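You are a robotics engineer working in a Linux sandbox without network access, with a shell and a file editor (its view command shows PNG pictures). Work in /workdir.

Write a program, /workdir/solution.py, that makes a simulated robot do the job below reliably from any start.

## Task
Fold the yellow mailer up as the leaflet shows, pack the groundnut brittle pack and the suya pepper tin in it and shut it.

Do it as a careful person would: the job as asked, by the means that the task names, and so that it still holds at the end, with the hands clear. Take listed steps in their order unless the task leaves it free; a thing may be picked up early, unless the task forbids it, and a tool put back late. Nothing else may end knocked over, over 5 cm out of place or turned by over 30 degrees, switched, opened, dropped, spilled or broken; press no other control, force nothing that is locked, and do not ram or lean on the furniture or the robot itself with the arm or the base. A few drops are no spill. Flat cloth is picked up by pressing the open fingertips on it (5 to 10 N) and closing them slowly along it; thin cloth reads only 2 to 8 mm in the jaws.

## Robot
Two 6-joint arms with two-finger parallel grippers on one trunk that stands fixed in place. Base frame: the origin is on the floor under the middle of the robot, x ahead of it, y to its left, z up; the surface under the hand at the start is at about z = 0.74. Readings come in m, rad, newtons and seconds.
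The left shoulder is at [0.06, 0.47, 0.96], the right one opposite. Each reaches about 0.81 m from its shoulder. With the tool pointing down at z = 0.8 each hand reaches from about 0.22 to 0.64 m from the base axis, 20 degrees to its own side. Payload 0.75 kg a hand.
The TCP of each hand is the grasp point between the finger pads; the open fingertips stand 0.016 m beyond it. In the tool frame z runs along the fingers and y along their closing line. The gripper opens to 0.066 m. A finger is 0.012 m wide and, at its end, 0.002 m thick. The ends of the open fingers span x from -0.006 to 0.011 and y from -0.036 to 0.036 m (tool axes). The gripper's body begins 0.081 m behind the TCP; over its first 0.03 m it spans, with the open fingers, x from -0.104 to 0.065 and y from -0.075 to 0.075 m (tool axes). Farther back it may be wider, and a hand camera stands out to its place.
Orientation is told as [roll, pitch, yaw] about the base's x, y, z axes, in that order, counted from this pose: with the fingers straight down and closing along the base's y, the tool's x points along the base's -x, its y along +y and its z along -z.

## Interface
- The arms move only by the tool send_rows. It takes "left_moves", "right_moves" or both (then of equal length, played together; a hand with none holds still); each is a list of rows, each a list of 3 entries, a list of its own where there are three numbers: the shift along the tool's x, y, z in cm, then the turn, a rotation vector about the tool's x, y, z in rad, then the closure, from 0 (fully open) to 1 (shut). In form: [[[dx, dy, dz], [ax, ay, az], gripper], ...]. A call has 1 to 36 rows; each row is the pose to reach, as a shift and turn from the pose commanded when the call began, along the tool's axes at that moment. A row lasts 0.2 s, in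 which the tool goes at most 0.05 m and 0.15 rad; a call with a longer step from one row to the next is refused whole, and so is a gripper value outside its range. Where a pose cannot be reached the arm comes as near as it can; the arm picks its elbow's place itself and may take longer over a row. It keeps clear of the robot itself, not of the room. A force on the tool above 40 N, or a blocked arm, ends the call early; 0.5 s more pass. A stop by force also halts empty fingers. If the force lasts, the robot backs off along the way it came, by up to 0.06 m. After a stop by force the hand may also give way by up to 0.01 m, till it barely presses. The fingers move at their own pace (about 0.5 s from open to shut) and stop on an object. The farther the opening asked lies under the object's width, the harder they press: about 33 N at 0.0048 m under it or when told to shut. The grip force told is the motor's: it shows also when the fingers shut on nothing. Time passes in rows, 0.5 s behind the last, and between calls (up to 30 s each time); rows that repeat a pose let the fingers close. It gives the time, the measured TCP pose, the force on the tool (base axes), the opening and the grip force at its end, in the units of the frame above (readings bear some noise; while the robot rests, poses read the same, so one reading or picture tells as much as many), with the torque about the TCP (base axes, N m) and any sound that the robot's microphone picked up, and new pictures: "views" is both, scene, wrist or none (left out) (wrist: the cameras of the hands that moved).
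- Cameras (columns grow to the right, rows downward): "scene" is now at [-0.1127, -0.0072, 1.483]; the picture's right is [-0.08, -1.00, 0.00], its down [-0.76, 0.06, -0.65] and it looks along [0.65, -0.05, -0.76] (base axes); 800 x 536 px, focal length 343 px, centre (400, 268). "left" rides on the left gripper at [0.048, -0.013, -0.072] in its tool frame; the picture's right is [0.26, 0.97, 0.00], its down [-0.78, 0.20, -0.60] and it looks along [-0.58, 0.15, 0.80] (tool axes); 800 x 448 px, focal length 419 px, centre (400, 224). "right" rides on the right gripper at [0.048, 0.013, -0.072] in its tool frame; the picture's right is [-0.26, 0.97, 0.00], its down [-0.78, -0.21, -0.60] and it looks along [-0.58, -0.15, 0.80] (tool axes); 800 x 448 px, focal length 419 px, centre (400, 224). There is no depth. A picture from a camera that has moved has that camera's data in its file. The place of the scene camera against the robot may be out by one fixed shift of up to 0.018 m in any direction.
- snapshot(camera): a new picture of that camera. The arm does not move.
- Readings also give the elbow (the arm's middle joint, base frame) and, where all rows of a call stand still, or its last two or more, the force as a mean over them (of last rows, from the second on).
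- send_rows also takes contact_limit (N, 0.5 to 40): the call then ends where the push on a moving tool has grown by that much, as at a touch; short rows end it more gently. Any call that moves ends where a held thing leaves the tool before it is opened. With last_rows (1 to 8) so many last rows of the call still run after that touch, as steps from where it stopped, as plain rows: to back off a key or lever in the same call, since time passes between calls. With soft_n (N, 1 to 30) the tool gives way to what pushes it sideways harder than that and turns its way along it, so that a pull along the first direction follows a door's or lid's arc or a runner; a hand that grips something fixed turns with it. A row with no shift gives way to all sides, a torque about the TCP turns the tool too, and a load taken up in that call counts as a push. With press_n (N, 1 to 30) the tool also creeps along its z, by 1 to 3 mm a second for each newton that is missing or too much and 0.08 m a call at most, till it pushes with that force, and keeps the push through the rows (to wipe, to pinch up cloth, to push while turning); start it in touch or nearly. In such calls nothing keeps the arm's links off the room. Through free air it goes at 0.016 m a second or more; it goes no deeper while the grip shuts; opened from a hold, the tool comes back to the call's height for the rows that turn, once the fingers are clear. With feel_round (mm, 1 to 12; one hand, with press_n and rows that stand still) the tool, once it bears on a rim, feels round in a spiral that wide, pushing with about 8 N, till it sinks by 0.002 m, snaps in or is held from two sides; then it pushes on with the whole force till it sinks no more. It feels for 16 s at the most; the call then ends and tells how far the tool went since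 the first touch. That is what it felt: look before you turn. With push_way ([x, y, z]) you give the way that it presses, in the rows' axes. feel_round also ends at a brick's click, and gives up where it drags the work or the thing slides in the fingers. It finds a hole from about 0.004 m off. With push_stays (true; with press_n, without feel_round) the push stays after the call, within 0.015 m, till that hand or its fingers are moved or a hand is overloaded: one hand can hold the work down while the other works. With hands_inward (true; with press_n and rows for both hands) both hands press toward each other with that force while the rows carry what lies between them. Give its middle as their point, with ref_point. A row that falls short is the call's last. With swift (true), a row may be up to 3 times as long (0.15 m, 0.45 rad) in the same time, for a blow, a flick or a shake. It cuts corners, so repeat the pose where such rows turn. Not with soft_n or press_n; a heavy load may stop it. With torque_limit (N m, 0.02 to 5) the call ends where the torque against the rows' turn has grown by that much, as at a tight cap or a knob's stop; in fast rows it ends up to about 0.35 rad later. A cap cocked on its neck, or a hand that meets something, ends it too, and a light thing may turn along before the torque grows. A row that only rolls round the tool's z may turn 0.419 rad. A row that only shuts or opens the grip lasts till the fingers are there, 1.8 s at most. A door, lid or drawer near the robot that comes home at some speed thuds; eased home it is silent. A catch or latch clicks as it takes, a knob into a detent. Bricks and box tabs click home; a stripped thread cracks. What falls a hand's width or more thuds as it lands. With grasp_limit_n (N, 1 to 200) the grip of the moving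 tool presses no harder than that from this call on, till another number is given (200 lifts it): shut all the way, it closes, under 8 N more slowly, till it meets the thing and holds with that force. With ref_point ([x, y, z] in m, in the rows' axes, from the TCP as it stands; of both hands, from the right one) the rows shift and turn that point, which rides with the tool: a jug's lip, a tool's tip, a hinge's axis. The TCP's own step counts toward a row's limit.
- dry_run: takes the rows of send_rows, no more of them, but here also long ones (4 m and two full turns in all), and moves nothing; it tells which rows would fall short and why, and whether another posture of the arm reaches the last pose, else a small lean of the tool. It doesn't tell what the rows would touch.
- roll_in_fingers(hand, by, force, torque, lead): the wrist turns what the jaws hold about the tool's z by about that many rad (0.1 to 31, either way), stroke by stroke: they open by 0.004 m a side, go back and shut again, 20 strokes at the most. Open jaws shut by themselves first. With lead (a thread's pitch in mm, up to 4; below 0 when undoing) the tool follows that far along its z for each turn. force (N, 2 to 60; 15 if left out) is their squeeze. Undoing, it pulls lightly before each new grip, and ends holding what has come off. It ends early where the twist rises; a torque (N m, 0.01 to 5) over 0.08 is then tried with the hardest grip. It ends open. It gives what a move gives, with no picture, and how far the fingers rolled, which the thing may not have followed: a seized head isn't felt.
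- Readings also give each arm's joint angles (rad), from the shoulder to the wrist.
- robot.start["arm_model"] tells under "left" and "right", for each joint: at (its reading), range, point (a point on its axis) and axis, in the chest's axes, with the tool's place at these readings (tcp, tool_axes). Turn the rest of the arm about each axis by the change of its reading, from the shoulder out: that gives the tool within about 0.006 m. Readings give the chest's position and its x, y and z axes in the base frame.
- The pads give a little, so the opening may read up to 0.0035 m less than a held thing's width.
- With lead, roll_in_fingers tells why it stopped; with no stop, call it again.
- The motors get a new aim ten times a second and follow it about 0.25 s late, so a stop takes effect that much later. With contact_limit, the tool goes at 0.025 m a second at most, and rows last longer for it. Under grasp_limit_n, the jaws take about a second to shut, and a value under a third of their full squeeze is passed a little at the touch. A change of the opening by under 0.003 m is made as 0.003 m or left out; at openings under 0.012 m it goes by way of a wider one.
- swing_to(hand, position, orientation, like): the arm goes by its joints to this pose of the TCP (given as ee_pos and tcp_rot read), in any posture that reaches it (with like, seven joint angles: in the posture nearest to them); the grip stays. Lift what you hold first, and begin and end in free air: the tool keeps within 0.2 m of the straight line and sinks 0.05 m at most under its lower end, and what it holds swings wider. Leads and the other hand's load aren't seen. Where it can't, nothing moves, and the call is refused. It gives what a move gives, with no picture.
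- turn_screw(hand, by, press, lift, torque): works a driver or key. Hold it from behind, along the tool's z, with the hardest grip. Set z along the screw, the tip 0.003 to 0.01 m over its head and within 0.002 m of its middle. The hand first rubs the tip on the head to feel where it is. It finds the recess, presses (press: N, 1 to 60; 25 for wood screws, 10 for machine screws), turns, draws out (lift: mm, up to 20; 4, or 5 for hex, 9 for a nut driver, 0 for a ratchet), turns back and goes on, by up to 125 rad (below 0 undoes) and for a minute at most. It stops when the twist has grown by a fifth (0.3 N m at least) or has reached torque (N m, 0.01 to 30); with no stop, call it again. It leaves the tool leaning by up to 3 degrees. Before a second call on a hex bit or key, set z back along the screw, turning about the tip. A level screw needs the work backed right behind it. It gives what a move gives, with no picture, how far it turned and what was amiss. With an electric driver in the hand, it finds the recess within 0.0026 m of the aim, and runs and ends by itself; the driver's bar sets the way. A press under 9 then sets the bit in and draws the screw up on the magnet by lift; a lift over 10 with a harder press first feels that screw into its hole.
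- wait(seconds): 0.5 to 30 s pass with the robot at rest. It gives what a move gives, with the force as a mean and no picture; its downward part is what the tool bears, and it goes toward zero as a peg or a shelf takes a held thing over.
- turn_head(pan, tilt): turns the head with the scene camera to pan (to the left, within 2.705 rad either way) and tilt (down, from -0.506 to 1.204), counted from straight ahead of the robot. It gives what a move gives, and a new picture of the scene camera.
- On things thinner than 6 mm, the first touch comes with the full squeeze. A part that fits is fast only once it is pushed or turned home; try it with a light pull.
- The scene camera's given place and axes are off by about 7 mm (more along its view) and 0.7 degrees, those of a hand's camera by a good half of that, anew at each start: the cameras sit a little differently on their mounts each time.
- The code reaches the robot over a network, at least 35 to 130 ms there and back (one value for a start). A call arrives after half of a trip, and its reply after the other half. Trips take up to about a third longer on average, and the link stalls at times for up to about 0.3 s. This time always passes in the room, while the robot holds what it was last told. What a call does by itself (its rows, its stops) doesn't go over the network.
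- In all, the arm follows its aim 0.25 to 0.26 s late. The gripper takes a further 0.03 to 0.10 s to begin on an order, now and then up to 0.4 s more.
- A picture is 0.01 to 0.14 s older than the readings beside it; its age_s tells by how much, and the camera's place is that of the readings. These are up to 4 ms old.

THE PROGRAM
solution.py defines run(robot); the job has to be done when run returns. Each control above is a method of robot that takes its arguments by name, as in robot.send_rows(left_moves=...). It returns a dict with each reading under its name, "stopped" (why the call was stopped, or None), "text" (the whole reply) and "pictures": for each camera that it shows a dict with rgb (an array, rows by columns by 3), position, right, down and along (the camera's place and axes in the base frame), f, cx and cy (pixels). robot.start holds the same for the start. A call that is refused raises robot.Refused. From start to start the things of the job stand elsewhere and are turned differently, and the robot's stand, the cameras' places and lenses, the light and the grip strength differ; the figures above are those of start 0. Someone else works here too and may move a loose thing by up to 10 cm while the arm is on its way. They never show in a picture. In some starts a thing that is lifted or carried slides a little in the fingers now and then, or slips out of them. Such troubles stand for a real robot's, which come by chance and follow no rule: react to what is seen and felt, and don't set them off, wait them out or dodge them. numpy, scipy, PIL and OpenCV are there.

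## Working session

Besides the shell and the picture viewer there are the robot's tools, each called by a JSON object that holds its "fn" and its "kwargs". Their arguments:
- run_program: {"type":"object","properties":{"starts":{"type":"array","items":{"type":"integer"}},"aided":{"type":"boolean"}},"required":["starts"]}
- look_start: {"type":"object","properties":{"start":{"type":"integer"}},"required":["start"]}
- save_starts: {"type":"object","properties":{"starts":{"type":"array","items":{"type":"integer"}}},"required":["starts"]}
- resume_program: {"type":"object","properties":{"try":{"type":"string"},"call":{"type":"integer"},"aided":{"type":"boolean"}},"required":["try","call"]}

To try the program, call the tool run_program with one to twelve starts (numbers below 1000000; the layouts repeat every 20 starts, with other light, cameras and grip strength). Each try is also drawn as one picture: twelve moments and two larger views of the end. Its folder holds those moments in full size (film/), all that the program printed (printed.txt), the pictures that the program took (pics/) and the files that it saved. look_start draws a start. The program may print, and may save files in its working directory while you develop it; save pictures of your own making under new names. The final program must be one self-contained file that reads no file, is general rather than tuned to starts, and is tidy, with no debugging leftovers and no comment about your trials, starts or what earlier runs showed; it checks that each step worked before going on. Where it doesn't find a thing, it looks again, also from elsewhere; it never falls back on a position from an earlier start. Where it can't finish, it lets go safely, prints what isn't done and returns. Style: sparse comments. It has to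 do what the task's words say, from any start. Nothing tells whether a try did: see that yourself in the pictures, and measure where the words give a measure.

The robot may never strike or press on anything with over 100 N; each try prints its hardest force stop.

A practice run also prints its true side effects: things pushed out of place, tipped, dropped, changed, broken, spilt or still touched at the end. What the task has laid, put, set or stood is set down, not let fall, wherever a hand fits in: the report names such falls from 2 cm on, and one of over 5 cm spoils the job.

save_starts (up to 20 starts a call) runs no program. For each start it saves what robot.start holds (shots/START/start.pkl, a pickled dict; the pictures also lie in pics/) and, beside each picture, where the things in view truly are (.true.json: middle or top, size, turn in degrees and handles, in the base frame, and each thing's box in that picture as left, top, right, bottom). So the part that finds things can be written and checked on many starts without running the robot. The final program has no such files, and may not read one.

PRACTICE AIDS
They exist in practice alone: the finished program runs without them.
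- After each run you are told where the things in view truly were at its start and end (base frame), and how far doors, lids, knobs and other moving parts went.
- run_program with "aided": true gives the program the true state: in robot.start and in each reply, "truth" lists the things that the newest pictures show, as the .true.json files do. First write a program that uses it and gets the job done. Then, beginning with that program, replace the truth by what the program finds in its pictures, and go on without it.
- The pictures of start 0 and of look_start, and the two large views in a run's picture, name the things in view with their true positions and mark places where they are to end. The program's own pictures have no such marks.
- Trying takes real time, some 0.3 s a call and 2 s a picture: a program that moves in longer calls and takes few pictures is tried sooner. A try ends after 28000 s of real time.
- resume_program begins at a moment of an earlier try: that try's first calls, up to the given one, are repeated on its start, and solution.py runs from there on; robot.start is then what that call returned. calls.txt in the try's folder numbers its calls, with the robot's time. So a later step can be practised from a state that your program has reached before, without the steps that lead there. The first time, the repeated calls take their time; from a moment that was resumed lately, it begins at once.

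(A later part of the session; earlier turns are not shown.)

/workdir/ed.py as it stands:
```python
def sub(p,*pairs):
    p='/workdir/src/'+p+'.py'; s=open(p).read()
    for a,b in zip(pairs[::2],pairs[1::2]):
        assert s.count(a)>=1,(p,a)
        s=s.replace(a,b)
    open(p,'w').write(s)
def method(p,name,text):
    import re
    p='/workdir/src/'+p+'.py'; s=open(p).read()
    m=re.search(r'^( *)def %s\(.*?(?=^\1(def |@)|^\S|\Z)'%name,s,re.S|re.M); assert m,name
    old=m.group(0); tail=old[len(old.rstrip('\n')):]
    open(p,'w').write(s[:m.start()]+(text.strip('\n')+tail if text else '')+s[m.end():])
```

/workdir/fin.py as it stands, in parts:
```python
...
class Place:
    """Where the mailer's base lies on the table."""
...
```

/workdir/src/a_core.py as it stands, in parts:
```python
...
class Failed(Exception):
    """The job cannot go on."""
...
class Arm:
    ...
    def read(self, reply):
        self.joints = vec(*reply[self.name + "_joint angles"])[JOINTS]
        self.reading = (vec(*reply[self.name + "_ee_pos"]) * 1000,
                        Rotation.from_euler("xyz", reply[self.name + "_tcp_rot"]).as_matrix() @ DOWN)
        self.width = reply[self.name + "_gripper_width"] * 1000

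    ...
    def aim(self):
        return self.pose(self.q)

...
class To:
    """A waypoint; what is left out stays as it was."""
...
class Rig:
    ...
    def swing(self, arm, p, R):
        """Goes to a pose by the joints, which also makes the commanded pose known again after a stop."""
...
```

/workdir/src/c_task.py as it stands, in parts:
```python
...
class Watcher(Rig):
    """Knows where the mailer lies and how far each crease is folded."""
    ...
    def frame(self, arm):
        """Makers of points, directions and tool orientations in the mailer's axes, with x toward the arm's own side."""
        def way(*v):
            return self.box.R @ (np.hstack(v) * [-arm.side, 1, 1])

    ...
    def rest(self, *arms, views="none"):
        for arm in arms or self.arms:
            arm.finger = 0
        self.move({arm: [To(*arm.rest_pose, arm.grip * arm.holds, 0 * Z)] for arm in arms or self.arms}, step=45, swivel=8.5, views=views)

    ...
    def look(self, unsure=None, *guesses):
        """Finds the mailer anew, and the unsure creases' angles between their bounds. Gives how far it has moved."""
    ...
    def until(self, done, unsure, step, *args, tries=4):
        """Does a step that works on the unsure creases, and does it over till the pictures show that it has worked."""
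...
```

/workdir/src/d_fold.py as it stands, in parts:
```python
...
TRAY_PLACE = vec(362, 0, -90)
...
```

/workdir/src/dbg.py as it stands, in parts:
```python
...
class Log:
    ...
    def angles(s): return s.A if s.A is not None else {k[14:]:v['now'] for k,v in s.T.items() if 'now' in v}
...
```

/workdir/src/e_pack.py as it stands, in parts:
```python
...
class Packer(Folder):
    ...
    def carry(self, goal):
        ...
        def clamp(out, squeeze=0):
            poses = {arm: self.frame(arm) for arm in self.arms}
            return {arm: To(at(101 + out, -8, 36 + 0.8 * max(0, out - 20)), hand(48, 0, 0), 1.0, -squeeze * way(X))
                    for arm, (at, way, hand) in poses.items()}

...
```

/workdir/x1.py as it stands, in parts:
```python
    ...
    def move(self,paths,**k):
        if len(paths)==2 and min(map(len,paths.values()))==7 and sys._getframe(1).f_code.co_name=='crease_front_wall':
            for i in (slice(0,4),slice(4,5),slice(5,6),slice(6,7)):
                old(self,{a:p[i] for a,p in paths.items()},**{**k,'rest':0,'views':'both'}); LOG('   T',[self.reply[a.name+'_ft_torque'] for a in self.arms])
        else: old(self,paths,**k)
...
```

```bash
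cd /workdir && ./lg 069 190 | sed -n '/checkpoint 8/,$p'
```

```text
== checkpoint 8 call 228 t 597.8 clicks 4
229 fold_wings:17 |L p(-128 92 177) e(2 -0 -2) F(-7 -11 -2) w36 |R p(129 93 179) e(-0 0 -0) F(6 -10 -2) w36   
  look1 r0 q0.90 o0.97 (359 -5 -92) d(-0.7 1.7 -0.0) 
230 fold_wings:19 |L p(-122 79 136) e(-1 -2 -4) F(6 10 0) w36 |R p(121 82 139) e(0 1 0) F(-1 2 3) w36   
231 pinch_card:1 |L p(-122 79 135) e(-1 -2 -4) F(7 9 1) w2 |R p(122 81 138) e(1 0 -1) F(-2 2 7) w2   # M(352 -7 742)y-92 t0 lid=-16 lw=0 rw=-1 
232 fold_wings:21 |L p(-86 25 139) e(-0 -1 -4) F(-8 -5 -1) w2 |R p(84 26 143) e(-2 0 0) F(8 -5 1) w2   # M(356 -6 741)y-92 t0 B=91 lid=-1 lw=91 rw=91 
233 fold_wings:22 |L p(-87 -20 75) e(-2 3 0) F(0 1 5) w2 |R p(83 -22 78) e(-3 0 3) F(1 -2 8) w2   # M(356 -6 741)y-91 t0 B=90 lid=56 lw=89 
235 fold_wings:24 |L p(-88 -23 79) e(0 -1 -2) F(4 2 -5) w16 |R p(88 -22 79) e(-0 0 -2) F(-5 1 -5) w16   # F=90 lid=35 lw=87 rw=87 
236 fold_wings:26 |L p(-95 -52 148) e(28 -18 7) F(24 2 -5) w20 |R p(99 -50 148) e(-24 -16 8) F(-25 2 -4) w20   # M(309 -8 779)y-91 t15 lid=34 lo=89 ro=89 
237 rest:3   # M(271 -21 741)y-94 t0 lid=30 lo=90 ro=90 lw=86 rw=86 
  look3 r0 q0.31 o0.39 r0 q0.30 o0.38 r35 q0.64 o0.94 r35 q0.62 o0.94 r130 q0.62 o0.94 r130 q0.41 o0.59 (275 -20 -94) d(0.4 -1.1 -0.6) lid=30/30 tuck=-3/-1 lw=85/86 rw=83/86
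238 carry:12 |L p(-121 -8 35) e(2 0 -2) F(-3 -3 3) w0 |R p(140 -9 49) e(17 -1 11) F(3 -2 4) w0  DECK right 12 right hand out of reach, approached as far as the arm can: row 10 (row 10: the a
STOPPED out of reach
239 withdraw:5 |R p(140 -8 49) e(-1 1 0) F(2 -2 4) w26  DECK right 6  
240 withdraw:9 |R p(176 -6 148) e(-2 3 -2) F(-1 -0 -4) w26  DECK right 14  
241 withdraw:12 |R p(220 75 220) e(2 -4 -5) F(3 -6 -2) w26   
242 withdraw:5 |L p(-120 -5 35) e(3 3 -2) F(-2 -3 3) w26   
243 withdraw:9 |L p(-161 -9 151) e(-1 -1 1) F(0 -0 -4) w26   
244 withdraw:12 |L p(-262 53 220) e(-0 -4 -5) F(-2 -6 -1) w26   
245 rest:3   # rfe=90 
  look3 r0 q0.64 o0.91 r0 q0.64 o0.91 r35 q0.64 o0.91 r35 q0.64 o0.91 r130 q0.64 o0.91 r130 q0.64 o0.91 (277 -21 -94) d(0.4 0.8 -0.6) lid=29/30 tuck=-2/-1 lw=84/86 rw=85/86
246 carry:12 |L p(-124 -10 36) e(-1 -2 -1) F(-3 -2 2) w0 |R p(141 -10 49) e(18 -2 12) F(3 -2 3) w0  DECK right 12 right hand out of reach, approached as far as the arm can: row 10 (row 10: t
STOPPED out of reach
247 withdraw:5 |R p(140 -9 50) e(-1 1 0) F(3 -2 2) w26  DECK right 7  
248 withdraw:9 |R p(176 -8 150) e(-2 3 0) F(-1 -1 -5) w26   
249 withdraw:12 |R p(219 72 219) e(1 -5 -6) F(3 -5 -2) w26   
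250 withdraw:5 |L p(-123 -8 35) e(0 -0 -2) F(-2 -1 2) w26   
251 withdraw:9 |L p(-160 -8 150) e(0 -0 -0) F(0 -0 -5) w26   
252 withdraw:12 |L p(-262 52 220) e(-0 -4 -5) F(-2 -6 -2) w26   
253 rest:3   
  look3 r0 q0.62 o0.93 r0 q0.62 o0.93 r35 q0.62 o0.93 r35 q0.62 o0.93 r130 q0.62 o0.93 r130 q0.62 o0.93 (277 -21 -94) d(0.9 0.6 -0.5) lid=30/30 tuck=-1/-1 lw=84/86 rw=85/86
254 carry:12 |L p(-124 -7 39) e(-1 1 1) F(-3 -3 4) w0 |R p(136 -7 47) e(13 1 9) F(4 -3 2) w0  DECK right 12 right hand out of reach, approached as far as the arm can: row 10 (row 10: the arm
STOPPED out of reach
255 withdraw:5 |R p(136 -7 46) e(-0 0 -1) F(4 -2 4) w26  DECK right 7  
256 withdraw:9 |R p(172 -6 149) e(-1 1 -1) F(-2 -1 -5) w26  DECK right 13  
257 withdraw:12 |R p(219 73 220) e(1 -4 -5) F(2 -5 -2) w26   
258 withdraw:5 |L p(-123 -6 38) e(0 2 1) F(-3 -3 2) w26   
259 withdraw:9 |L p(-160 -7 150) e(1 1 0) F(-0 0 -5) w26   
260 withdraw:12 |L p(-262 52 219) e(-1 -4 -6) F(-2 -5 -2) w26   
261 rest:3   
  look3 r0 q0.64 o0.93 r0 q0.64 o0.93 r35 q0.64 o0.93 r35 q0.64 o0.93 r130 q0.64 o0.93 r130 q0.64 o0.93 (277 -20 -94) d(0.3 1.0 -0.6) lid=30/30 tuck=-2/-1 lw=84/86 rw=84/86
262 carry:12 |L p(-121 -6 38) e(2 2 0) F(-3 -2 3) w0 |R p(142 -9 49) e(19 -1 11) F(3 -3 4) w0  DECK right 12 right hand out of reach, approached as far as the arm can: row 10 (row 10: the ar
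STOPPED out of reach
263 withdraw:5 |R p(141 -9 49) e(-1 -0 0) F(3 -2 2) w26  DECK right 6  
264 withdraw:9 |R p(178 -7 151) e(-1 2 1) F(-0 -1 -5) w26   
265 withdraw:12 |R p(219 73 220) e(1 -4 -5) F(2 -5 -2) w26   
266 withdraw:5 |L p(-121 -5 37) e(2 3 -1) F(-1 0 2) w26   
267 withdraw:9 |L p(-159 -7 150) e(1 1 0) F(1 1 -4) w26   
268 withdraw:12 |L p(-261 52 220) e(-0 -3 -5) F(-3 -6 -1) w26   
269 rest:3   
  look3 r0 q0.62 o0.92 r0 q0.62 o0.92 r35 q0.62 o0.92 r35 q0.62 o0.92 r130 q0.62 o0.92 r130 q0.62 o0.92 (277 -21 -94) d(0.7 1.3 -0.4) lid=30/30 tuck=-1/-1 lw=84/86 rw=85/86
270 carry:12 |L p(-123 -9 37) e(-0 -1 -0) F(-3 -3 3) w0 |R p(132 -6 42) e(9 2 4) F(4 -3 3) w0  DECK right 13 right hand out of reach, approached as far as the arm can: row 10 (row 10: the ar
STOPPED out of reach
271 withdraw:5 |R p(131 -6 42) e(-1 -0 0) F(3 -2 3) w26  DECK right 8  
272 withdraw:9 |R p(167 -7 148) e(-2 -0 -2) F(-1 -1 -4) w26  DECK right 10  
273 withdraw:12 |R p(219 72 220) e(1 -4 -5) F(3 -6 -2) w26   
274 withdraw:5 |L p(-123 -7 36) e(0 1 -1) F(-1 -2 2) w26   
275 withdraw:9 |L p(-161 -8 152) e(-1 0 2) F(-1 0 -5) w26   
276 withdraw:12 |L p(-262 52 219) e(-0 -3 -6) F(-2 -6 -1) w26   
277 rest:3   
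  look3 r0 q0.67 o0.92 r0 q0.67 o0.92 r35 q0.67 o0.92 r35 q0.67 o0.92 r130 q0.67 o0.92 r130 q0.67 o0.92 (277 -20 -94) d(-0.3 1.2 -0.6) lid=30/30 tuck=-2/-1 lw=85/86 rw=84/86
278 carry:12 |L p(-123 -5 38) e(-0 3 1) F(-2 -2 3) w0 |R p(142 -8 47) e(19 -0 10) F(3 -3 3) w0  DECK right 12 right hand out of reach, approached as far as the arm can: row 10 (row 10: the a
STOPPED out of reach
279 withdraw:5 |R p(140 -6 48) e(-2 2 1) F(1 -1 4) w26  DECK right 7  
280 withdraw:9 |R p(177 -8 152) e(-2 1 2) F(-0 -0 -4) w26  DECK right 14  
281 withdraw:12 |R p(220 73 220) e(1 -4 -5) F(2 -5 -2) w26   
282 withdraw:5 |L p(-123 -2 37) e(0 6 -1) F(-1 -1 2) w26   
283 withdraw:9 |L p(-160 -7 150) e(-0 1 -0) F(0 0 -5) w26   
284 withdraw:12 |L p(-262 52 219) e(-1 -3 -6) F(-3 -6 -1) w26   
285 rest:3   
  look3 r0 q0.64 o0.92 r0 q0.64 o0.92 r35 q0.64 o0.92 r35 q0.64 o0.92 r130 q0.64 o0.92 r130 q0.64 o0.92 (278 -20 -94) d(-0.1 2.1 -0.5) lid=30/30 tuck=-1/-1 lw=85/86 rw=85/86
286 carry:12 |L p(-124 -9 37) e(-1 -1 -0) F(-3 -2 3) w0 |R p(131 -7 41) e(8 1 3) F(4 -3 4) w0  DECK right 13 right hand out of reach, approached as far as the arm can: row 10 (row 10: the ar
STOPPED out of reach
287 withdraw:5 |R p(131 -6 40) e(-0 1 -0) F(2 -2 4) w26  DECK right 8  
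288 withdraw:9 |R p(166 -7 150) e(-2 -0 -0) F(-1 -1 -4) w26  DECK right 9  
289 withdraw:12 |R p(220 71 219) e(1 -4 -6) F(3 -6 -2) w26   
290 withdraw:5 |L p(-123 -7 37) e(1 1 -0) F(-1 -3 2) w26   
291 withdraw:9 |L p(-161 -8 149) e(-1 0 -1) F(1 -0 -5) w26   
292 withdraw:12 |L p(-261 51 219) e(-1 -4 -6) F(-2 -6 -1) w26   
293 rest:3   
  look3 r0 q0.65 o0.92 r0 q0.65 o0.92 r35 q0.65 o0.92 r35 q0.65 o0.92 r130 q0.65 o0.92 r130 q0.65 o0.92 (277 -20 -94) d(0.3 1.0 -0.5) lid=30/30 tuck=-2/-1 lw=84/86 rw=85/86
294 carry:12 |L p(-123 -6 39) e(0 2 2) F(-3 -4 2) w0 |R p(140 -8 48) e(17 0 10) F(3 -3 3) w0  DECK right 12 right hand out of reach, approached as far as the arm can: row 10 (row 10: the arm
STOPPED out of reach
295 withdraw:5 |R p(139 -7 48) e(-1 1 -0) F(2 -2 3) w26  DECK right 7  
296 withdraw:9 |R p(173 -8 147) e(-4 -0 -3) F(-1 -1 -4) w26  DECK right 14  
297 withdraw:12 |R p(219 73 220) e(1 -4 -5) F(3 -5 -1) w26   
298 withdraw:5 |L p(-122 -4 39) e(1 4 1) F(-3 -3 3) w26   
299 withdraw:9 |L p(-161 -7 150) e(-1 1 -0) F(1 -0 -5) w26   
300 withdraw:12 |L p(-261 52 219) e(0 -4 -6) F(-1 -6 -1) w26   
301 rest:3   
  look3 r0 q0.67 o0.90 r0 q0.67 o0.90 r35 q0.67 o0.90 r35 q0.67 o0.90 r130 q0.67 o0.90 r130 q0.67 o0.90 (278 -20 -94) d(-0.2 1.7 -0.7) lid=29/30 tuck=-2/-1 lw=85/86 rw=84/86
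302 carry:12 |L p(-125 -8 37) e(-2 -0 -0) F(-3 -3 3) w0 |R p(136 -7 46) e(13 1 8) F(4 -2 3) w0  DECK right 12 right hand out of reach, approached as far as the arm can: row 10 (row 10: the a
STOPPED out of reach
303 withdraw:5 |R p(135 -6 46) e(-1 1 -0) F(0 -0 2) w26  DECK right 7  
304 withdraw:9 |R p(173 -4 152) e(-1 2 2) F(-1 -0 -4) w26  DECK right 13  
305 withdraw:12 |R p(220 72 220) e(1 -4 -5) F(2 -6 -2) w26   
306 withdraw:5 |L p(-124 -8 37) e(-1 0 -1) F(-2 -3 3) w26   
307 withdraw:9 |L p(-160 -7 150) e(0 1 0) F(0 -1 -5) w26   
308 withdraw:12 |L p(-261 50 220) e(0 -4 -5) F(-1 -6 -1) w26   
309 rest:3   
  look3 r0 q0.61 o0.94 r0 q0.61 o0.94 r35 q0.61 o0.94 r35 q0.61 o0.94 r130 q0.61 o0.94 r130 q0.61 o0.94 (277 -21 -94) d(1.0 0.9 -0.4) lid=31/30 tuck=-2/-1 lw=84/86 rw=85/86
310 carry:12 |L p(-123 -8 36) e(0 -0 -2) F(-3 -3 3) w0 |R p(141 -10 49) e(18 -2 12) F(4 -3 4) w0  DECK right 13 right hand out of reach, approached as far as the arm can: row 10 (row 10: the
STOPPED out of reach
311 withdraw:5 |R p(140 -9 50) e(-1 1 0) F(2 -1 2) w26  DECK right 7  
312 withdraw:9 |R p(177 -7 150) e(-1 3 0) F(-0 -1 -5) w26   
313 withdraw:12 |R p(219 72 219) e(1 -4 -6) F(2 -6 -2) w26   
314 withdraw:5 |L p(-121 -7 35) e(2 1 -2) F(-1 -2 3) w26   
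315 withdraw:9 |L p(-159 -5 150) e(1 3 0) F(2 1 -5) w26   
316 withdraw:12 |L p(-262 53 220) e(-0 -4 -5) F(-2 -5 -2) w26   
317 rest:3   
  look3 r0 q0.65 o0.92 r0 q0.65 o0.92 r35 q0.65 o0.92 r35 q0.65 o0.92 r130 q0.65 o0.92 r130 q0.65 o0.92 (277 -20 -94) d(0.1 0.9 -0.6) lid=30/30 tuck=-2/-1 lw=84/86 rw=85/86
318 carry:12 |L p(-123 -8 36) e(-0 0 -1) F(-3 -3 3) w0 |R p(134 -6 43) e(11 2 5) F(3 -2 4) w0  DECK right 12 right hand out of reach, approached as far as the arm can: row 10 (row 10: the ar
STOPPED out of reach
319 withdraw:5 |R p(133 -7 43) e(-1 -0 -0) F(3 -3 3) w26  DECK right 7  
320 withdraw:9 |R p(169 -7 151) e(-1 -0 1) F(0 -1 -4) w26  DECK right 10  
321 withdraw:12 |R p(219 73 220) e(0 -4 -5) F(2 -7 -3) w26   
322 withdraw:5 |L p(-123 -6 35) e(0 2 -2) F(-2 -2 2) w26   
323 withdraw:9 |L p(-160 -8 151) e(1 -0 1) F(2 -0 -5) w26   
324 withdraw:12 |L p(-262 52 220) e(-1 -4 -5) F(-2 -5 -2) w26   
325 rest:3   
  look3 r0 q0.64 o0.94 r0 q0.64 o0.94 r35 q0.64 o0.94 r35 q0.64 o0.94 r130 q0.64 o0.94 r130 q0.64 o0.94 (277 -20 -94) d(0.4 0.8 -0.6) lid=30/30 tuck=-1/-1 lw=84/86 rw=85/86
326 carry:12 |L p(-122 -8 39) e(1 -0 1) F(-3 -4 4) w0 |R p(139 -8 48) e(16 0 11) F(3 -2 3) w0  DECK right 12 right hand out of reach, approached as far as the arm can: row 10 (row 10: the ar
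STOPPED out of reach
327 withdraw:5 |R p(139 -8 48) e(-1 -0 -0) F(3 -1 1) w26  DECK right 7  
328 withdraw:9 |R p(176 -6 151) e(-0 2 1) F(-0 -0 -5) w26  DECK right 14  
329 withdraw:12 |R p(219 72 220) e(1 -5 -5) F(2 -6 -3) w26   
330 withdraw:5 |L p(-121 -8 39) e(2 0 1) F(-2 -3 3) w26   
331 withdraw:9 |L p(-159 -8 151) e(2 0 1) F(1 -0 -5) w26   
332 withdraw:12 |L p(-261 53 220) e(-0 -3 -5) F(-3 -7 -1) w26   
333 rest:3   
  look3 r0 q0.62 o0.92 r0 q0.62 o0.92 r35 q0.62 o0.92 r35 q0.62 o0.92 r130 q0.62 o0.92 r130 q0.62 o0.92 (277 -21 -94) d(0.9 1.3 -0.6) lid=30/30 tuck=-1/-1 lw=84/86 rw=85/86
334 carry:12 |L p(-124 -8 39) e(-1 -0 1) F(-2 -3 3) w0 |R p(141 -10 49) e(18 -2 11) F(4 -2 3) w0  DECK right 12 right hand out of reach, approached as far as the arm can: row 10 (row 10: the
STOPPED out of reach
335 withdraw:5 |R p(139 -9 49) e(-1 1 0) F(3 -2 2) w26  DECK right 6  
336 withdraw:9 |R p(176 -8 151) e(-2 2 1) F(-0 -1 -4) w26   
337 withdraw:12 |R p(219 72 220) e(1 -4 -5) F(2 -5 -2) w26   
338 withdraw:5 |L p(-123 -7 38) e(0 1 0) F(-3 -2 3) w26   
339 withdraw:9 |L p(-161 -8 150) e(-1 -0 -0) F(2 -0 -4) w26   
340 withdraw:12 |L p(-262 51 219) e(-0 -4 -6) F(-2 -6 -1) w26   
341 rest:3   
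  look3 r0 q0.62 o0.93 r0 q0.62 o0.93 r35 q0.63 o0.93 r35 q0.63 o0.93 r130 q0.63 o0.93 r130 q0.63 o0.93 (277 -21 -94) d(1.0 0.6 -0.4) lid=30/30 tuck=-2/-1 lw=84/86 rw=85/86
FAILED fold the lid's wings and flap and shut it it did not work in 14 tries
342 withdraw:5 |R p(218 76 225) e(-0 -0 -0) F(1 -1 -2) w66   
343 withdraw:9 |R p(218 76 225) e(-0 -0 -0) F(-1 -0 -1) w66   
344 withdraw:12 |R p(218 76 224) e(-0 -0 -1) F(-0 0 2) w66   
345 withdraw:5 |L p(-262 57 225) e(0 0 0) F(1 2 -0) w66   
346 withdraw:9 |L p(-262 57 225) e(0 0 0) F(0 1 -1) w66   
347 withdraw:12 |L p(-262 56 223) e(-0 -0 -2) F(1 0 2) w66   
348 rest:3   
```

```bash
cd /workdir && sed -n '/^def make_panels/,/^NAMES/p' src/b_vision.py | head -50; grep -n "wing" src/b_vision.py | head; sed -n '/def fold_wings/,/def back_up/p' runs/064_start102/solution.py | tail -9
```

```text
141:            ("lid wing", "lid", 86.9, [(86.9, 126.6), *OUTLINE[30:38]]),
            raise Stopped("a wing is not in the fingers")
        both(*[(share, lid + share * max(0, -lid), 0, 1.0, 2) for share in np.linspace(0, 1, 7)[1:]], step=10, swivel=5, rest=1)
        both(*[(1, angle, 0, 1.0, 4) for angle in np.linspace(max(lid, 0), 56, 7)[1:]], step=10, swivel=4, rest=1)
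        self.wait(15)
        both((0.98, 56, 0, 1.0, 0), (0.96, 56, 0, 0.75, 0), step=10, rest=2)
        self.angles.update({"lid": 28, "left lid wing": 84, "right lid wing": 84})
        self.move({arm: [To(arm.aim[0] + self.frame(arm)[1](shift)) for shift in ((0, -12, 14), (35, -12, 60))] for arm in self.arms})

    def back_up(self, arm, spot):
```

```bash
cd /workdir && sed -n '118,160p' src/b_vision.py; for s in 101 102 105 107 108; do ./lg 064_start$s 190 | grep 'fold_wings:2[3-9]' | head -4; done
```

```text
    (0, -112.5), (8.1, -114.8), (10.5, -123.4), (95, -123.6), (95, -121.6), (123.5, -119.8), (148.8, -106), (149, -65.8),
    (144.2, -61.8), (144, -60.4), (163.3, -60.5), (163.2, -56.5), (232.5, -53.5), (232.7, -41), (235.8, -39), (235.8, -22),
    (232.5, -20), (232.5, 20), (235.8, 22), (235.8, 39), (232.5, 41), (232.4, 53.6), (163.3, 56.8), (163.3, 60.8),
    (144, 60.8), (143.9, 62.1), (148.7, 66.1), (148.8, 106.2), (123.8, 120.1), (94.9, 122), (92.7, 127.3), (98.5, 128.9),
    (110.8, 135.8), (122.8, 147.4), (133.4, 161.1), (142, 175), (142.1, 212.1), (87.3, 231.5), (87.1, 238.4), (82, 238.4),
    (81.9, 280), (77.5, 287.7), (72.5, 293.2), (62.8, 296.8), (0, 296.8)])
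BLANK = np.r_[OUTLINE, OUTLINE[-2:0:-1] * [-1, 1]]
BASE = np.array([(98, 59, 0), (98, -59, 0), (-98, -59, 0), (-98, 59, 0)])
SLOT = np.array([(88.6, 18.8), (88.6, 43.4), (93, 43.4), (93, 18.8)])
SLOTS = [(SLOT * [sx, sy])[::sx * sy] for sx in (1, -1) for sy in (1, -1)]


# Each panel: its parent, a point of its crease, the way it lies from there when flat, and its corners.
PANELS = {
    "base": (None, (0, 0), (0, 0), [(-98.2, -59), (98.2, -59), (98.2, 59), (-98.2, 59)]),
    "front wall": ("base", (0, -59), (0, -1), [(95, -59), (-95, -59), *BLANK[-3:], *OUTLINE[:4]]),
    "back wall": ("base", (0, 59), (0, 1), [(-95, 59), (95, 59), (95, 123.9), (-95, 123.9)]),
    "lid": ("back wall", (0, 123.9), (0, 1), [(-86.9, 123.9), (86.9, 123.9), (86.9, 238.4), (-86.9, 238.4)]),
    "tuck flap": ("lid", (0, 238.4), (0, 1), BLANK[39:50])}
for _side, _s in (("right", 1), ("left", -1)):
    for _name, _parent, _x, _corners in (
            ("front ear", "front wall", 95, [(95, -62), *OUTLINE[4:9]]),
            ("back ear", "back wall", 95, [(95, 62), *OUTLINE[25:30]]),
            ("lid wing", "lid", 86.9, [(86.9, 126.6), *OUTLINE[30:38]]),
            ("outer wall", "base", 98.2, [(98.2, 60.6), (98.2, -60.6), (163.3, -60.6), (163.3, 60.6)]),
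            ("wall top", _side + " outer wall", 163.3, [(163.3, 56.7), (163.3, -56.7), (170.1, -56.4), (170.1, 56.4)]),
            ("inner wall", _side + " wall top", 170.1, [(170.1, 56.4), (170.1, -56.4), *OUTLINE[12:22]])):
        PANELS[f"{_side} {_name}"] = _parent, (_s * _x, 0), (_s, 0), (np.array(_corners) * [_s, 1])[::_s]


def fold(angles):
    """For each panel, the rotation and the shift that take it from the flat blank to where these angles put it."""
    frames = {"base": (np.eye(3), np.zeros(3))}
    for name, (parent, point, out, _) in PANELS.items():
        if parent:
            R, t = frames[parent]
            Q, point = turn(np.cross(vec(*out, 0), Z), angles.get(name, 0)), vec(*point, CARD / 2)
            frames[name] = R @ Q, t + R @ (point - Q @ point)
    return frames


def edge_samples(polygon, spacing=3.0):
    points, along = [], []
208 fold_wings:23 |L p(-84 25 145) e(2 -1 3) F(-6 -5 4) w2 |R p(86 25 141) e(-0 -1 -1) F(7 -4 1) w2   # M(359 -1 741)y-93 t0 B=91 lid=-1 lw=92 rw=90 
209 fold_wings:24 |L p(-85 -21 82) e(1 1 1) F(3 -1 4) w2 |R p(84 -20 81) e(-1 2 0) F(-2 0 6) w2   # M(363 -2 741)y-94 t0 B=90 lid=55 lw=91 
211 fold_wings:26 |L p(-89 -22 78) e(-1 -0 -3) F(6 2 -5) w17 |R p(87 -22 78) e(-0 0 -2) F(-6 1 -6) w17   # M(364 -2 741)y-94 t0 B=91 lid=33 lw=87 rw=87 
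212 fold_wings:28 |L p(-122 -35 138) e(1 -1 -2) F(6 1 -5) w17 |R p(121 -37 141) e(-2 -3 -0) F(-6 2 -3) w17   # M(361 -7 741)y-93 t0 lid=32 rw=86 
223 fold_wings:23 |L p(-84 26 142) e(1 -0 -0) F(-8 -7 2) w2 |R p(85 26 143) e(-0 -0 0) F(6 -4 0) w2   # M(368 -13 741)y-92 t0 B=91 lid=-1 lw=91 rw=91 
224 fold_wings:24 |L p(-85 -18 83) e(1 4 3) F(2 -1 7) w2 |R p(85 -19 85) e(-1 3 4) F(-2 -1 7) w2   # M(368 -13 743)y-92 t2 B=90 lid=54 lw=92 
226 fold_wings:26 |L p(-88 -21 78) e(-0 1 -2) F(8 2 -6) w17 |R p(89 -22 79) e(1 0 -1) F(-7 0 -4) w17   # M(368 -13 741)y-92 t0 lid=31 lw=86 rw=86 
227 fold_wings:28 |L p(-121 -34 140) e(2 -0 -0) F(7 2 -4) w17 |R p(122 -34 141) e(-1 -0 0) F(-7 1 -4) w17   
245 fold_wings:23 |L p(-86 25 139) e(-1 -1 -3) F(-8 -6 -2) w2 |R p(85 25 142) e(-1 -1 -0) F(6 -4 -0) w2   # M(377 -3 745)y-90 t2 B=91 lid=-2 lw=91 rw=91 
246 fold_wings:24 |L p(-86 -19 82) e(-0 3 1) F(3 0 3) w2 |R p(84 -22 85) e(-2 0 4) F(-1 -3 10) w2   # M(371 -5 742)y-89 t0 B=90 lid=49 lw=90 rw=92 
248 fold_wings:26 |L p(-89 -20 78) e(-1 2 -3) F(7 2 -5) w16 |R p(89 -23 79) e(1 -1 -2) F(-7 1 -5) w17   # M(371 -5 741)y-89 t0 lid=27 lw=85 rw=84 
249 fold_wings:28 |L p(-123 -35 140) e(-0 -1 -1) F(6 1 -4) w16 |R p(121 -35 140) e(-2 -1 -0) F(-6 1 -4) w17   # M(371 -4 741)y-89 t0 lid=26 lw=84 
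241 fold_wings:23 |L p(-85 27 142) e(1 1 -0) F(-7 -6 1) w2 |R p(85 25 142) e(-1 -1 -1) F(5 -4 -0) w2   # M(366 -1 741)y-91 t0 B=91 lid=-1 lw=91 rw=92 
242 fold_wings:24 |L p(-85 -19 85) e(0 3 4) F(-1 -1 9) w2 |R p(86 -18 83) e(0 4 2) F(-1 -1 5) w2   # M(366 -2 744)y-91 t2 B=90 lid=54 lw=92 
244 fold_wings:26 |L p(-88 -22 79) e(0 -0 -2) F(7 1 -4) w17 |R p(88 -21 80) e(-0 1 -1) F(-6 1 -5) w17   # M(367 -2 741)y-91 t0 lid=32 lw=86 rw=86 
245 fold_wings:28 |L p(-121 -34 140) e(2 0 -0) F(5 2 -4) w17 |R p(122 -33 140) e(-1 1 -1) F(-6 1 -5) w17   
223 fold_wings:23 |L p(-86 25 140) e(0 -1 -3) F(-8 -4 -1) w2 |R p(85 27 143) e(-1 1 0) F(7 -6 -0) w2   # M(359 -1 741)y-90 t0 B=90 lid=-1 lw=91 rw=91 
224 fold_wings:24 |L p(-87 -17 82) e(-1 5 1) F(1 -1 6) w2 |R p(85 -18 86) e(-0 4 5) F(-1 -2 10) w2   # M(359 -1 744)y-90 t3 lid=54 rw=92 
226 fold_wings:26 |L p(-90 -20 79) e(-2 2 -2) F(6 2 -5) w17 |R p(89 -21 80) e(1 1 -1) F(-3 1 -3) w17   # M(360 -1 741)y-90 t0 lid=32 lw=86 rw=86 
227 fold_wings:28 |L p(-124 -34 140) e(-1 -0 -1) F(6 1 -4) w17 |R p(121 -35 140) e(-2 -1 -0) F(-6 2 -5) w17   
```

```bash
cd /workdir && cat > e1.py <<'EOF'
from ed import *
sub('e_pack','''        self.move({arm: [To(arm.aim[0] + self.frame(arm)[1](shift)) for shift in ((0, -12, 14), (35, -12, 60))] for arm in self.arms})
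''','''        way_out = (0, -20, 3), (32, -20, 9), (48, -10, 60)
        self.move({arm: [To(arm.aim[0] + self.frame(arm)[1](shift)) for shift in way_out] for arm in self.arms}, step=12)
''',
'''            poses = {arm: self.frame(arm) for arm in self.arms}
            return {arm: To(at(101 + out, -8, 36 + 0.8 * max(0, out - 20)), hand(48, 0, 0), 1.0, -squeeze * way(X))
''','''            poses, lean = {arm: self.frame(arm) for arm in self.arms}, np.interp(self.box.values[0], (260, 390), (42, 0))
            return {arm: To(at(101 + out, -8, 36 + 0.8 * max(0, out - 20)), hand(48, lean, 0), 1.0, -squeeze * way(X))
''')
EOF
python3 e1.py; cat > x.py <<'EOF'
def experiment(job):
    job.cameras = "both"
    for arm in job.arms:
        at, _, hand = job.frame(arm)
        arm.rest_pose = at(240, -15, 225), hand(25, 14, 0)
    job.box = Place(275, -20, -94); job.angles.update({"lid": 30, "left lid wing": 86, "right lid wing": 86})
    for arm in job.arms:
        arm.read(job.robot.start); arm.grip = 0.; job.swing(arm, *arm.rest_pose)
    job.rest(views="both"); job.look()
    job.until = partial(Watcher.until, job)
    n = [0]; step = job.next_for_lid
    def limited():
        n[0] += 1
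        if n[0] > 6: raise Failed("enough")
        step()
    job.next_for_lid = limited
    job.goal = Place(*TRAY_PLACE)
    unsure = {"lid": (-25, 94), "tuck flap": (-5, 115), "left lid wing": (-5, 92), "right lid wing": (-5, 92)}
    with suppress(Failed):
        job.until(lambda: job.angles["lid"] > 86 and job.angles["tuck flap"] > 75, unsure, limited, tries=14)
EOF
python3 mk.py exp 8 069 x.py; sed -n '228,240p' runs/069_start101/calls.txt | cut -c1-100
```

```text
runs/069_start101 ['== checkpoint 8 call 228 t 597.8 clicks 4\n']
1899 lines
228 597.8 s send_rows
229 600.1 s send_rows
230 601.3 s send_rows
231 602.9 s send_rows
232 608.5 s send_rows
233 612.9 s send_rows
234 628.4 s wait
235 630.2 s send_rows
236 632.1 s send_rows
237 636.1 s send_rows
238 649.9 s send_rows
239 651.7 s send_rows
240 654.0 s send_rows
```

{"fn": "resume_program", "kwargs": {"try": "069_start101", "call": 237, "aided": true}}

```text
start 101: the program ran to its end; ended at 778 s after 39 calls; force stops 0; side effects: none; picture: runs/070_start101/film.png
truly, at the start (base frame, m): yellow mailer middle [0.319, 0.087, 0.741], turned -100.0 degrees; groundnut brittle pack middle [0.526, -0.193, 0.749], turned -97.0 degrees; yellow mailer inside top [0.323, 0.086, 0.743], turned -100.0 degrees; suya pepper tin middle [0.56, 0.285, 0.749], turned 7.0 degrees; yellow mailer right back ear middle [0.387, -0.048, 0.741], turned to 0.0 degrees (shut 90.0, open 0.0); yellow mailer right outer wall middle [0.297, -0.042, 0.741], turned to -0.0 degrees (shut 90.0, open 0.0); yellow mailer right wall top middle [0.291, -0.078, 0.741], turned to 0.0 degrees (shut 90.0, open 0.0); yellow mailer right inner wall middle [0.285, -0.113, 0.741], turned to 0.0 degrees (shut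 90.0, open 0.0); yellow mailer left inner wall middle [0.353, 0.286, 0.741], turned to 0.0 degrees (shut 90.0, open 0.0); yellow mailer right lid wing middle [0.48, -0.053, 0.741], turned to 0.0 degrees (shut 90.0, open 0.0); yellow mailer left back ear middle [0.428, 0.191, 0.741], turned to 0.0 degrees (shut 90.0, open 0.0); yellow mailer right front ear middle [0.21, -0.018, 0.741], turned to -0.0 degrees (shut 90.0, open 0.0); yellow mailer left wall top middle [0.347, 0.251, 0.741], turned to 0.0 degrees (shut 90.0, open 0.0); yellow mailer back wall middle [0.409, 0.071, 0.741], turned to -0.0 degrees (shut 90.0, open 0.0); yellow mailer left outer wall middle [0.341, 0.216, 0.741], turned to -0.0 degrees (shut 90.0, open 0.0); yellow mailer left lid wing middle [0.517, 0.166, 0.741], turned to 0.0 degrees (shut 90.0, open 0.0)
truly, at the end (base frame, m): yellow mailer middle [0.273, -0.002, 0.741], turned -89.0 degrees; groundnut brittle pack middle [0.288, -0.029, 0.752], turned 2.0 degrees; yellow mailer inside top [0.277, -0.002, 0.743], turned -89.0 degrees; suya pepper tin middle [0.302, 0.037, 0.752], turned -26.0 degrees; yellow mailer left lid wing middle [0.279, 0.087, 0.844], turned to 86.0 degrees (shut 90.0, open 0.0); yellow mailer right lid wing middle [0.283, -0.091, 0.844], turned to 85.4 degrees (shut 90.0, open 0.0); yellow mailer right wall top middle [0.275, -0.097, 0.807], turned to 82.4 degrees (shut 90.0, open 0.0); yellow mailer left wall top middle [0.271, 0.093, 0.807], turned to 82.4 degrees (shut 90.0, open 0.0); yellow mailer right outer wall middle [0.275, -0.1, 0.774], turned to 89.6 degrees (shut 90.0, open 0.0); yellow mailer left outer wall middle [0.271, 0.097, 0.774], turned to 89.6 degrees (shut 90.0, open 0.0); yellow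 mailer right inner wall middle [0.275, -0.093, 0.775], turned to 96.9 degrees (shut 90.0, open 0.0); yellow mailer left inner wall middle [0.271, 0.09, 0.775], turned to 96.9 degrees (shut 90.0, open 0.0); yellow mailer tuck flap middle [0.259, -0.002, 0.93], turned to -0.7 degrees (shut 90.0, open 0.0); yellow mailer lid middle [0.302, -0.001, 0.856], turned to 30.4 degrees (shut 90.0, open 0.0); yellow mailer left front ear middle [0.238, 0.093, 0.773], turned to 89.5 degrees (shut 90.0, open 0.0); yellow mailer back wall middle [0.332, -0.001, 0.774], turned to 90.3 degrees (shut 90.0, open 0.0)
truly, parts that move: yellow mailer right back ear turns from 90 (shut) to 0 (open) degrees: 0 at the start, 0 to 0 on the way, 0 at the end; yellow mailer right outer wall turns from 90 (shut) to 0 (open) degrees: -0 at the start, -0 to 89.6 on the way, 89.6 at the end; yellow mailer right wall top turns from 90 (shut) to 0 (open) degrees: 0 at the start, 0 to 82.4 on the way, 82.4 at the end; yellow mailer right inner wall turns from 90 (shut) to 0 (open) degrees: 0 at the start, 0 to 96.9 on the way, 96.9 at the end; yellow mailer left inner wall turns from 90 (shut) to 0 (open) degrees: 0 at the start, 0 to 96.9 on the way, 96.9 at the end; yellow mailer right lid wing turns from 90 (shut) to 0 (open) degrees: 0 at the start, -0.6 to 91 on the way, 85.4 at the end; yellow mailer left back ear turns from 90 (shut) to 0 (open) degrees: 0 at the start, 0 to 0 on the way, 0 at the end; yellow mailer right front ear turns from 90 (shut) to 0 (open) degrees: -0 at the start, -0 to 89.5 on the way, 89.5 at the end
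The mailer is folded, packed and shut.
```

```bash
cd /workdir && ./lg 070 190 | sed 's/r[0-9]* q[0-9.]* o[0-9.]* \(r[0-9]* q\)/\1/g' | head -70
```

```text
229 experiment:7 |L p(-261 59 223) e(-0 0 -2) F(0 2 3) w66   # M(271 -21 741)y-94 t0 F=90 B=90 lid=30 tuck=-1 lfe=90 rfe=89 lbe=90 rbe=90 lo=90 lt=82 li=97 ro=90 rt=82 ri=97 lw=86 rw=86 
230 experiment:7 |R p(219 78 224) e(-0 1 -1) F(-0 0 2) w66   
231 rest:3   
  look3 r35 q0.61 o0.94 r130 q0.61 o0.94 (276 -21 -94) d(0.8 0.5 -0.5) 
232 carry:12 |L p(-123 -8 39) e(0 0 1) F(-3 -4 2) w0 |R p(122 -8 36) e(-1 0 -1) F(4 -3 4) w0   
  look3 r0 q0.78 o0.90 (285 -18 -91) d(-2.4 8.7 2.5) 
233 carry:18 |L p(-97 -11 36) e(4 -3 0) F(4 6 -5) w0 |R p(97 -11 37) e(-4 -3 1) F(3 -4 3) w0   # M(272 -6 741)y-90 t0 
234 carry:19 |L p(-210 -8 109) e(1 -0 1) F(2 6 -5) w0 |R p(211 -9 107) e(-0 -1 -1) F(-3 6 -5) w0   
235 rest:3   
  look3 r0 q0.38 o0.42 r35 q0.84 o0.82 r130 q0.67 o0.95 (285 -5 -90) d(-0.3 8.2 -0.5) lid=29/30 tuck=-7/-1 lw=85/86 rw=81/86
236 carry:12 |L p(-126 -9 37) e(-3 -1 -0) F(-3 -4 3) w0 |R p(123 -9 38) e(0 -1 1) F(3 -4 3) w0   
  look3 r35 q0.72 o0.90 r130 q0.72 o0.90 (259 -4 -90) d(-1.0 -18.3 -0.3) 
STOPPED the mailer has been moved
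237 withdraw:5 |R p(123 18 36) e(-1 -0 -1) F(2 -4 3) w26   
238 withdraw:9 |R p(157 41 149) e(-1 2 -1) F(1 -0 -5) w26   
239 withdraw:12 |R p(240 74 213) e(1 -5 -12) F(-1 -0 -4) w26   
240 withdraw:5 |L p(-124 20 37) e(-2 2 -1) F(-2 -3 3) w26   
241 withdraw:9 |L p(-156 41 152) e(0 2 2) F(-0 0 -4) w26   
242 withdraw:12 |L p(-241 89 212) e(-1 -4 -13) F(-1 0 -4) w26   
243 rest:3   
  look3 r0 q0.47 o0.96 r35 q0.47 o0.96 r130 q0.47 o0.96 (279 -6 -90) d(1.3 1.6 -0.6) lid=31/30 tuck=-3/-1 lw=84/86 rw=87/86
244 carry:12 |L p(-122 -8 40) e(1 -0 2) F(-3 -5 2) w0 |R p(123 -9 40) e(-0 -1 2) F(2 -4 4) w0   
  look3 r0 q0.80 o0.92 (286 -5 -90) d(-0.4 8.7 0.0) 
245 carry:18 |L p(-99 -13 35) e(2 -5 -1) F(0 2 -6) w0 |R p(96 -11 38) e(-5 -3 2) F(-0 1 -4) w0   # M(273 -2 741)y-89 t0 rw=85 
246 carry:19 |L p(-212 -9 108) e(-1 -1 -0) F(2 7 -4) w0 |R p(210 -6 106) e(-1 2 -2) F(-2 5 -4) w0   
247 rest:3   
  look3 r0 q0.26 o0.41 r35 q0.84 o0.84 r130 q0.53 o0.95 (285 -1 -89) d(-0.4 6.9 -0.5) lid=29/30 tuck=-6/-1 lw=84/86 rw=83/85
248 carry:12 |L p(-122 -8 39) e(1 0 1) F(-3 -4 4) w0 |R p(123 -6 36) e(-0 2 -1) F(4 -4 3) w0   
  look3 r35 q0.72 o0.92 r130 q0.72 o0.92 (264 -0 -89) d(-0.7 -14.0 -0.7) 
STOPPED the mailer has been moved
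249 withdraw:5 |R p(121 17 36) e(-2 4 -1) F(2 -2 2) w26   
250 withdraw:9 |R p(156 35 149) e(-1 1 -1) F(-1 -1 -5) w26   
251 withdraw:12 |R p(245 67 213) e(1 -4 -12) F(-0 -1 -4) w26   
252 withdraw:5 |L p(-121 15 38) e(2 2 1) F(-2 -3 4) w26   
253 withdraw:9 |L p(-156 35 150) e(1 2 -0) F(1 -0 -4) w26   
254 withdraw:12 |L p(-237 87 212) e(-1 -3 -13) F(0 0 -4) w26   
255 rest:3   
  look3 r0 q0.46 o0.96 r35 q0.46 o0.96 r130 q0.46 o0.96 (278 -2 -90) d(0.8 0.0 -0.7) lid=32/30 tuck=-3/-1 lw=85/86 rw=85/85
256 carry:12 |L p(-121 -7 37) e(2 1 -1) F(-2 -4 3) w0 |R p(125 -11 39) e(2 -3 1) F(3 -4 3) w0   
  look3 r35 q0.79 o0.93 (286 -1 -90) d(-0.3 7.8 -1.1) 
257 carry:18 |L p(-95 -9 38) e(6 -1 2) F(1 1 -4) w0 |R p(96 -10 38) e(-5 -2 2) F(0 -0 -4) w0   
258 carry:19 |L p(-208 -8 107) e(3 -0 -1) F(2 6 -4) w0 |R p(211 -9 108) e(-0 -1 -0) F(-2 5 -3) w0   
259 rest:3   
  look3 r0 q0.15 o0.41 r35 q0.81 o0.84 r130 q0.54 o0.96 (284 -1 -89) d(0.4 6.1 -0.4) lid=28/30 tuck=-4/-1 lw=84/86 rw=86/85
260 carry:12 |L p(-121 -8 38) e(2 -0 0) F(-3 -4 4) w0 |R p(122 -9 37) e(-1 -1 -1) F(4 -5 4) w0   
  look3 r35 q0.76 o0.92 r130 q0.76 o0.92 (263 -1 -89) d(-0.6 -15.4 0.0) 
STOPPED the mailer has been moved
261 withdraw:5 |R p(122 13 37) e(-2 0 -1) F(2 -2 2) w26   
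262 withdraw:9 |R p(159 34 150) e(1 1 -0) F(0 -1 -5) w26   
263 withdraw:12 |R p(246 65 213) e(1 -4 -12) F(0 1 -5) w26   
264 withdraw:5 |L p(-119 15 37) e(3 0 -1) F(-2 -2 2) w26   
265 withdraw:9 |L p(-157 37 150) e(-1 1 -0) F(0 -0 -4) w26   
266 withdraw:12 |L p(-236 92 212) e(-1 -3 -13) F(1 1 -4) w26   
267 rest:3   
  look3 r0 q0.45 o0.95 r35 q0.45 o0.95 r130 q0.45 o0.95 (279 -1 -89) d(0.5 0.9 -0.2) lid=31/30 tuck=-3/-1 lw=85/86 rw=85/85
```

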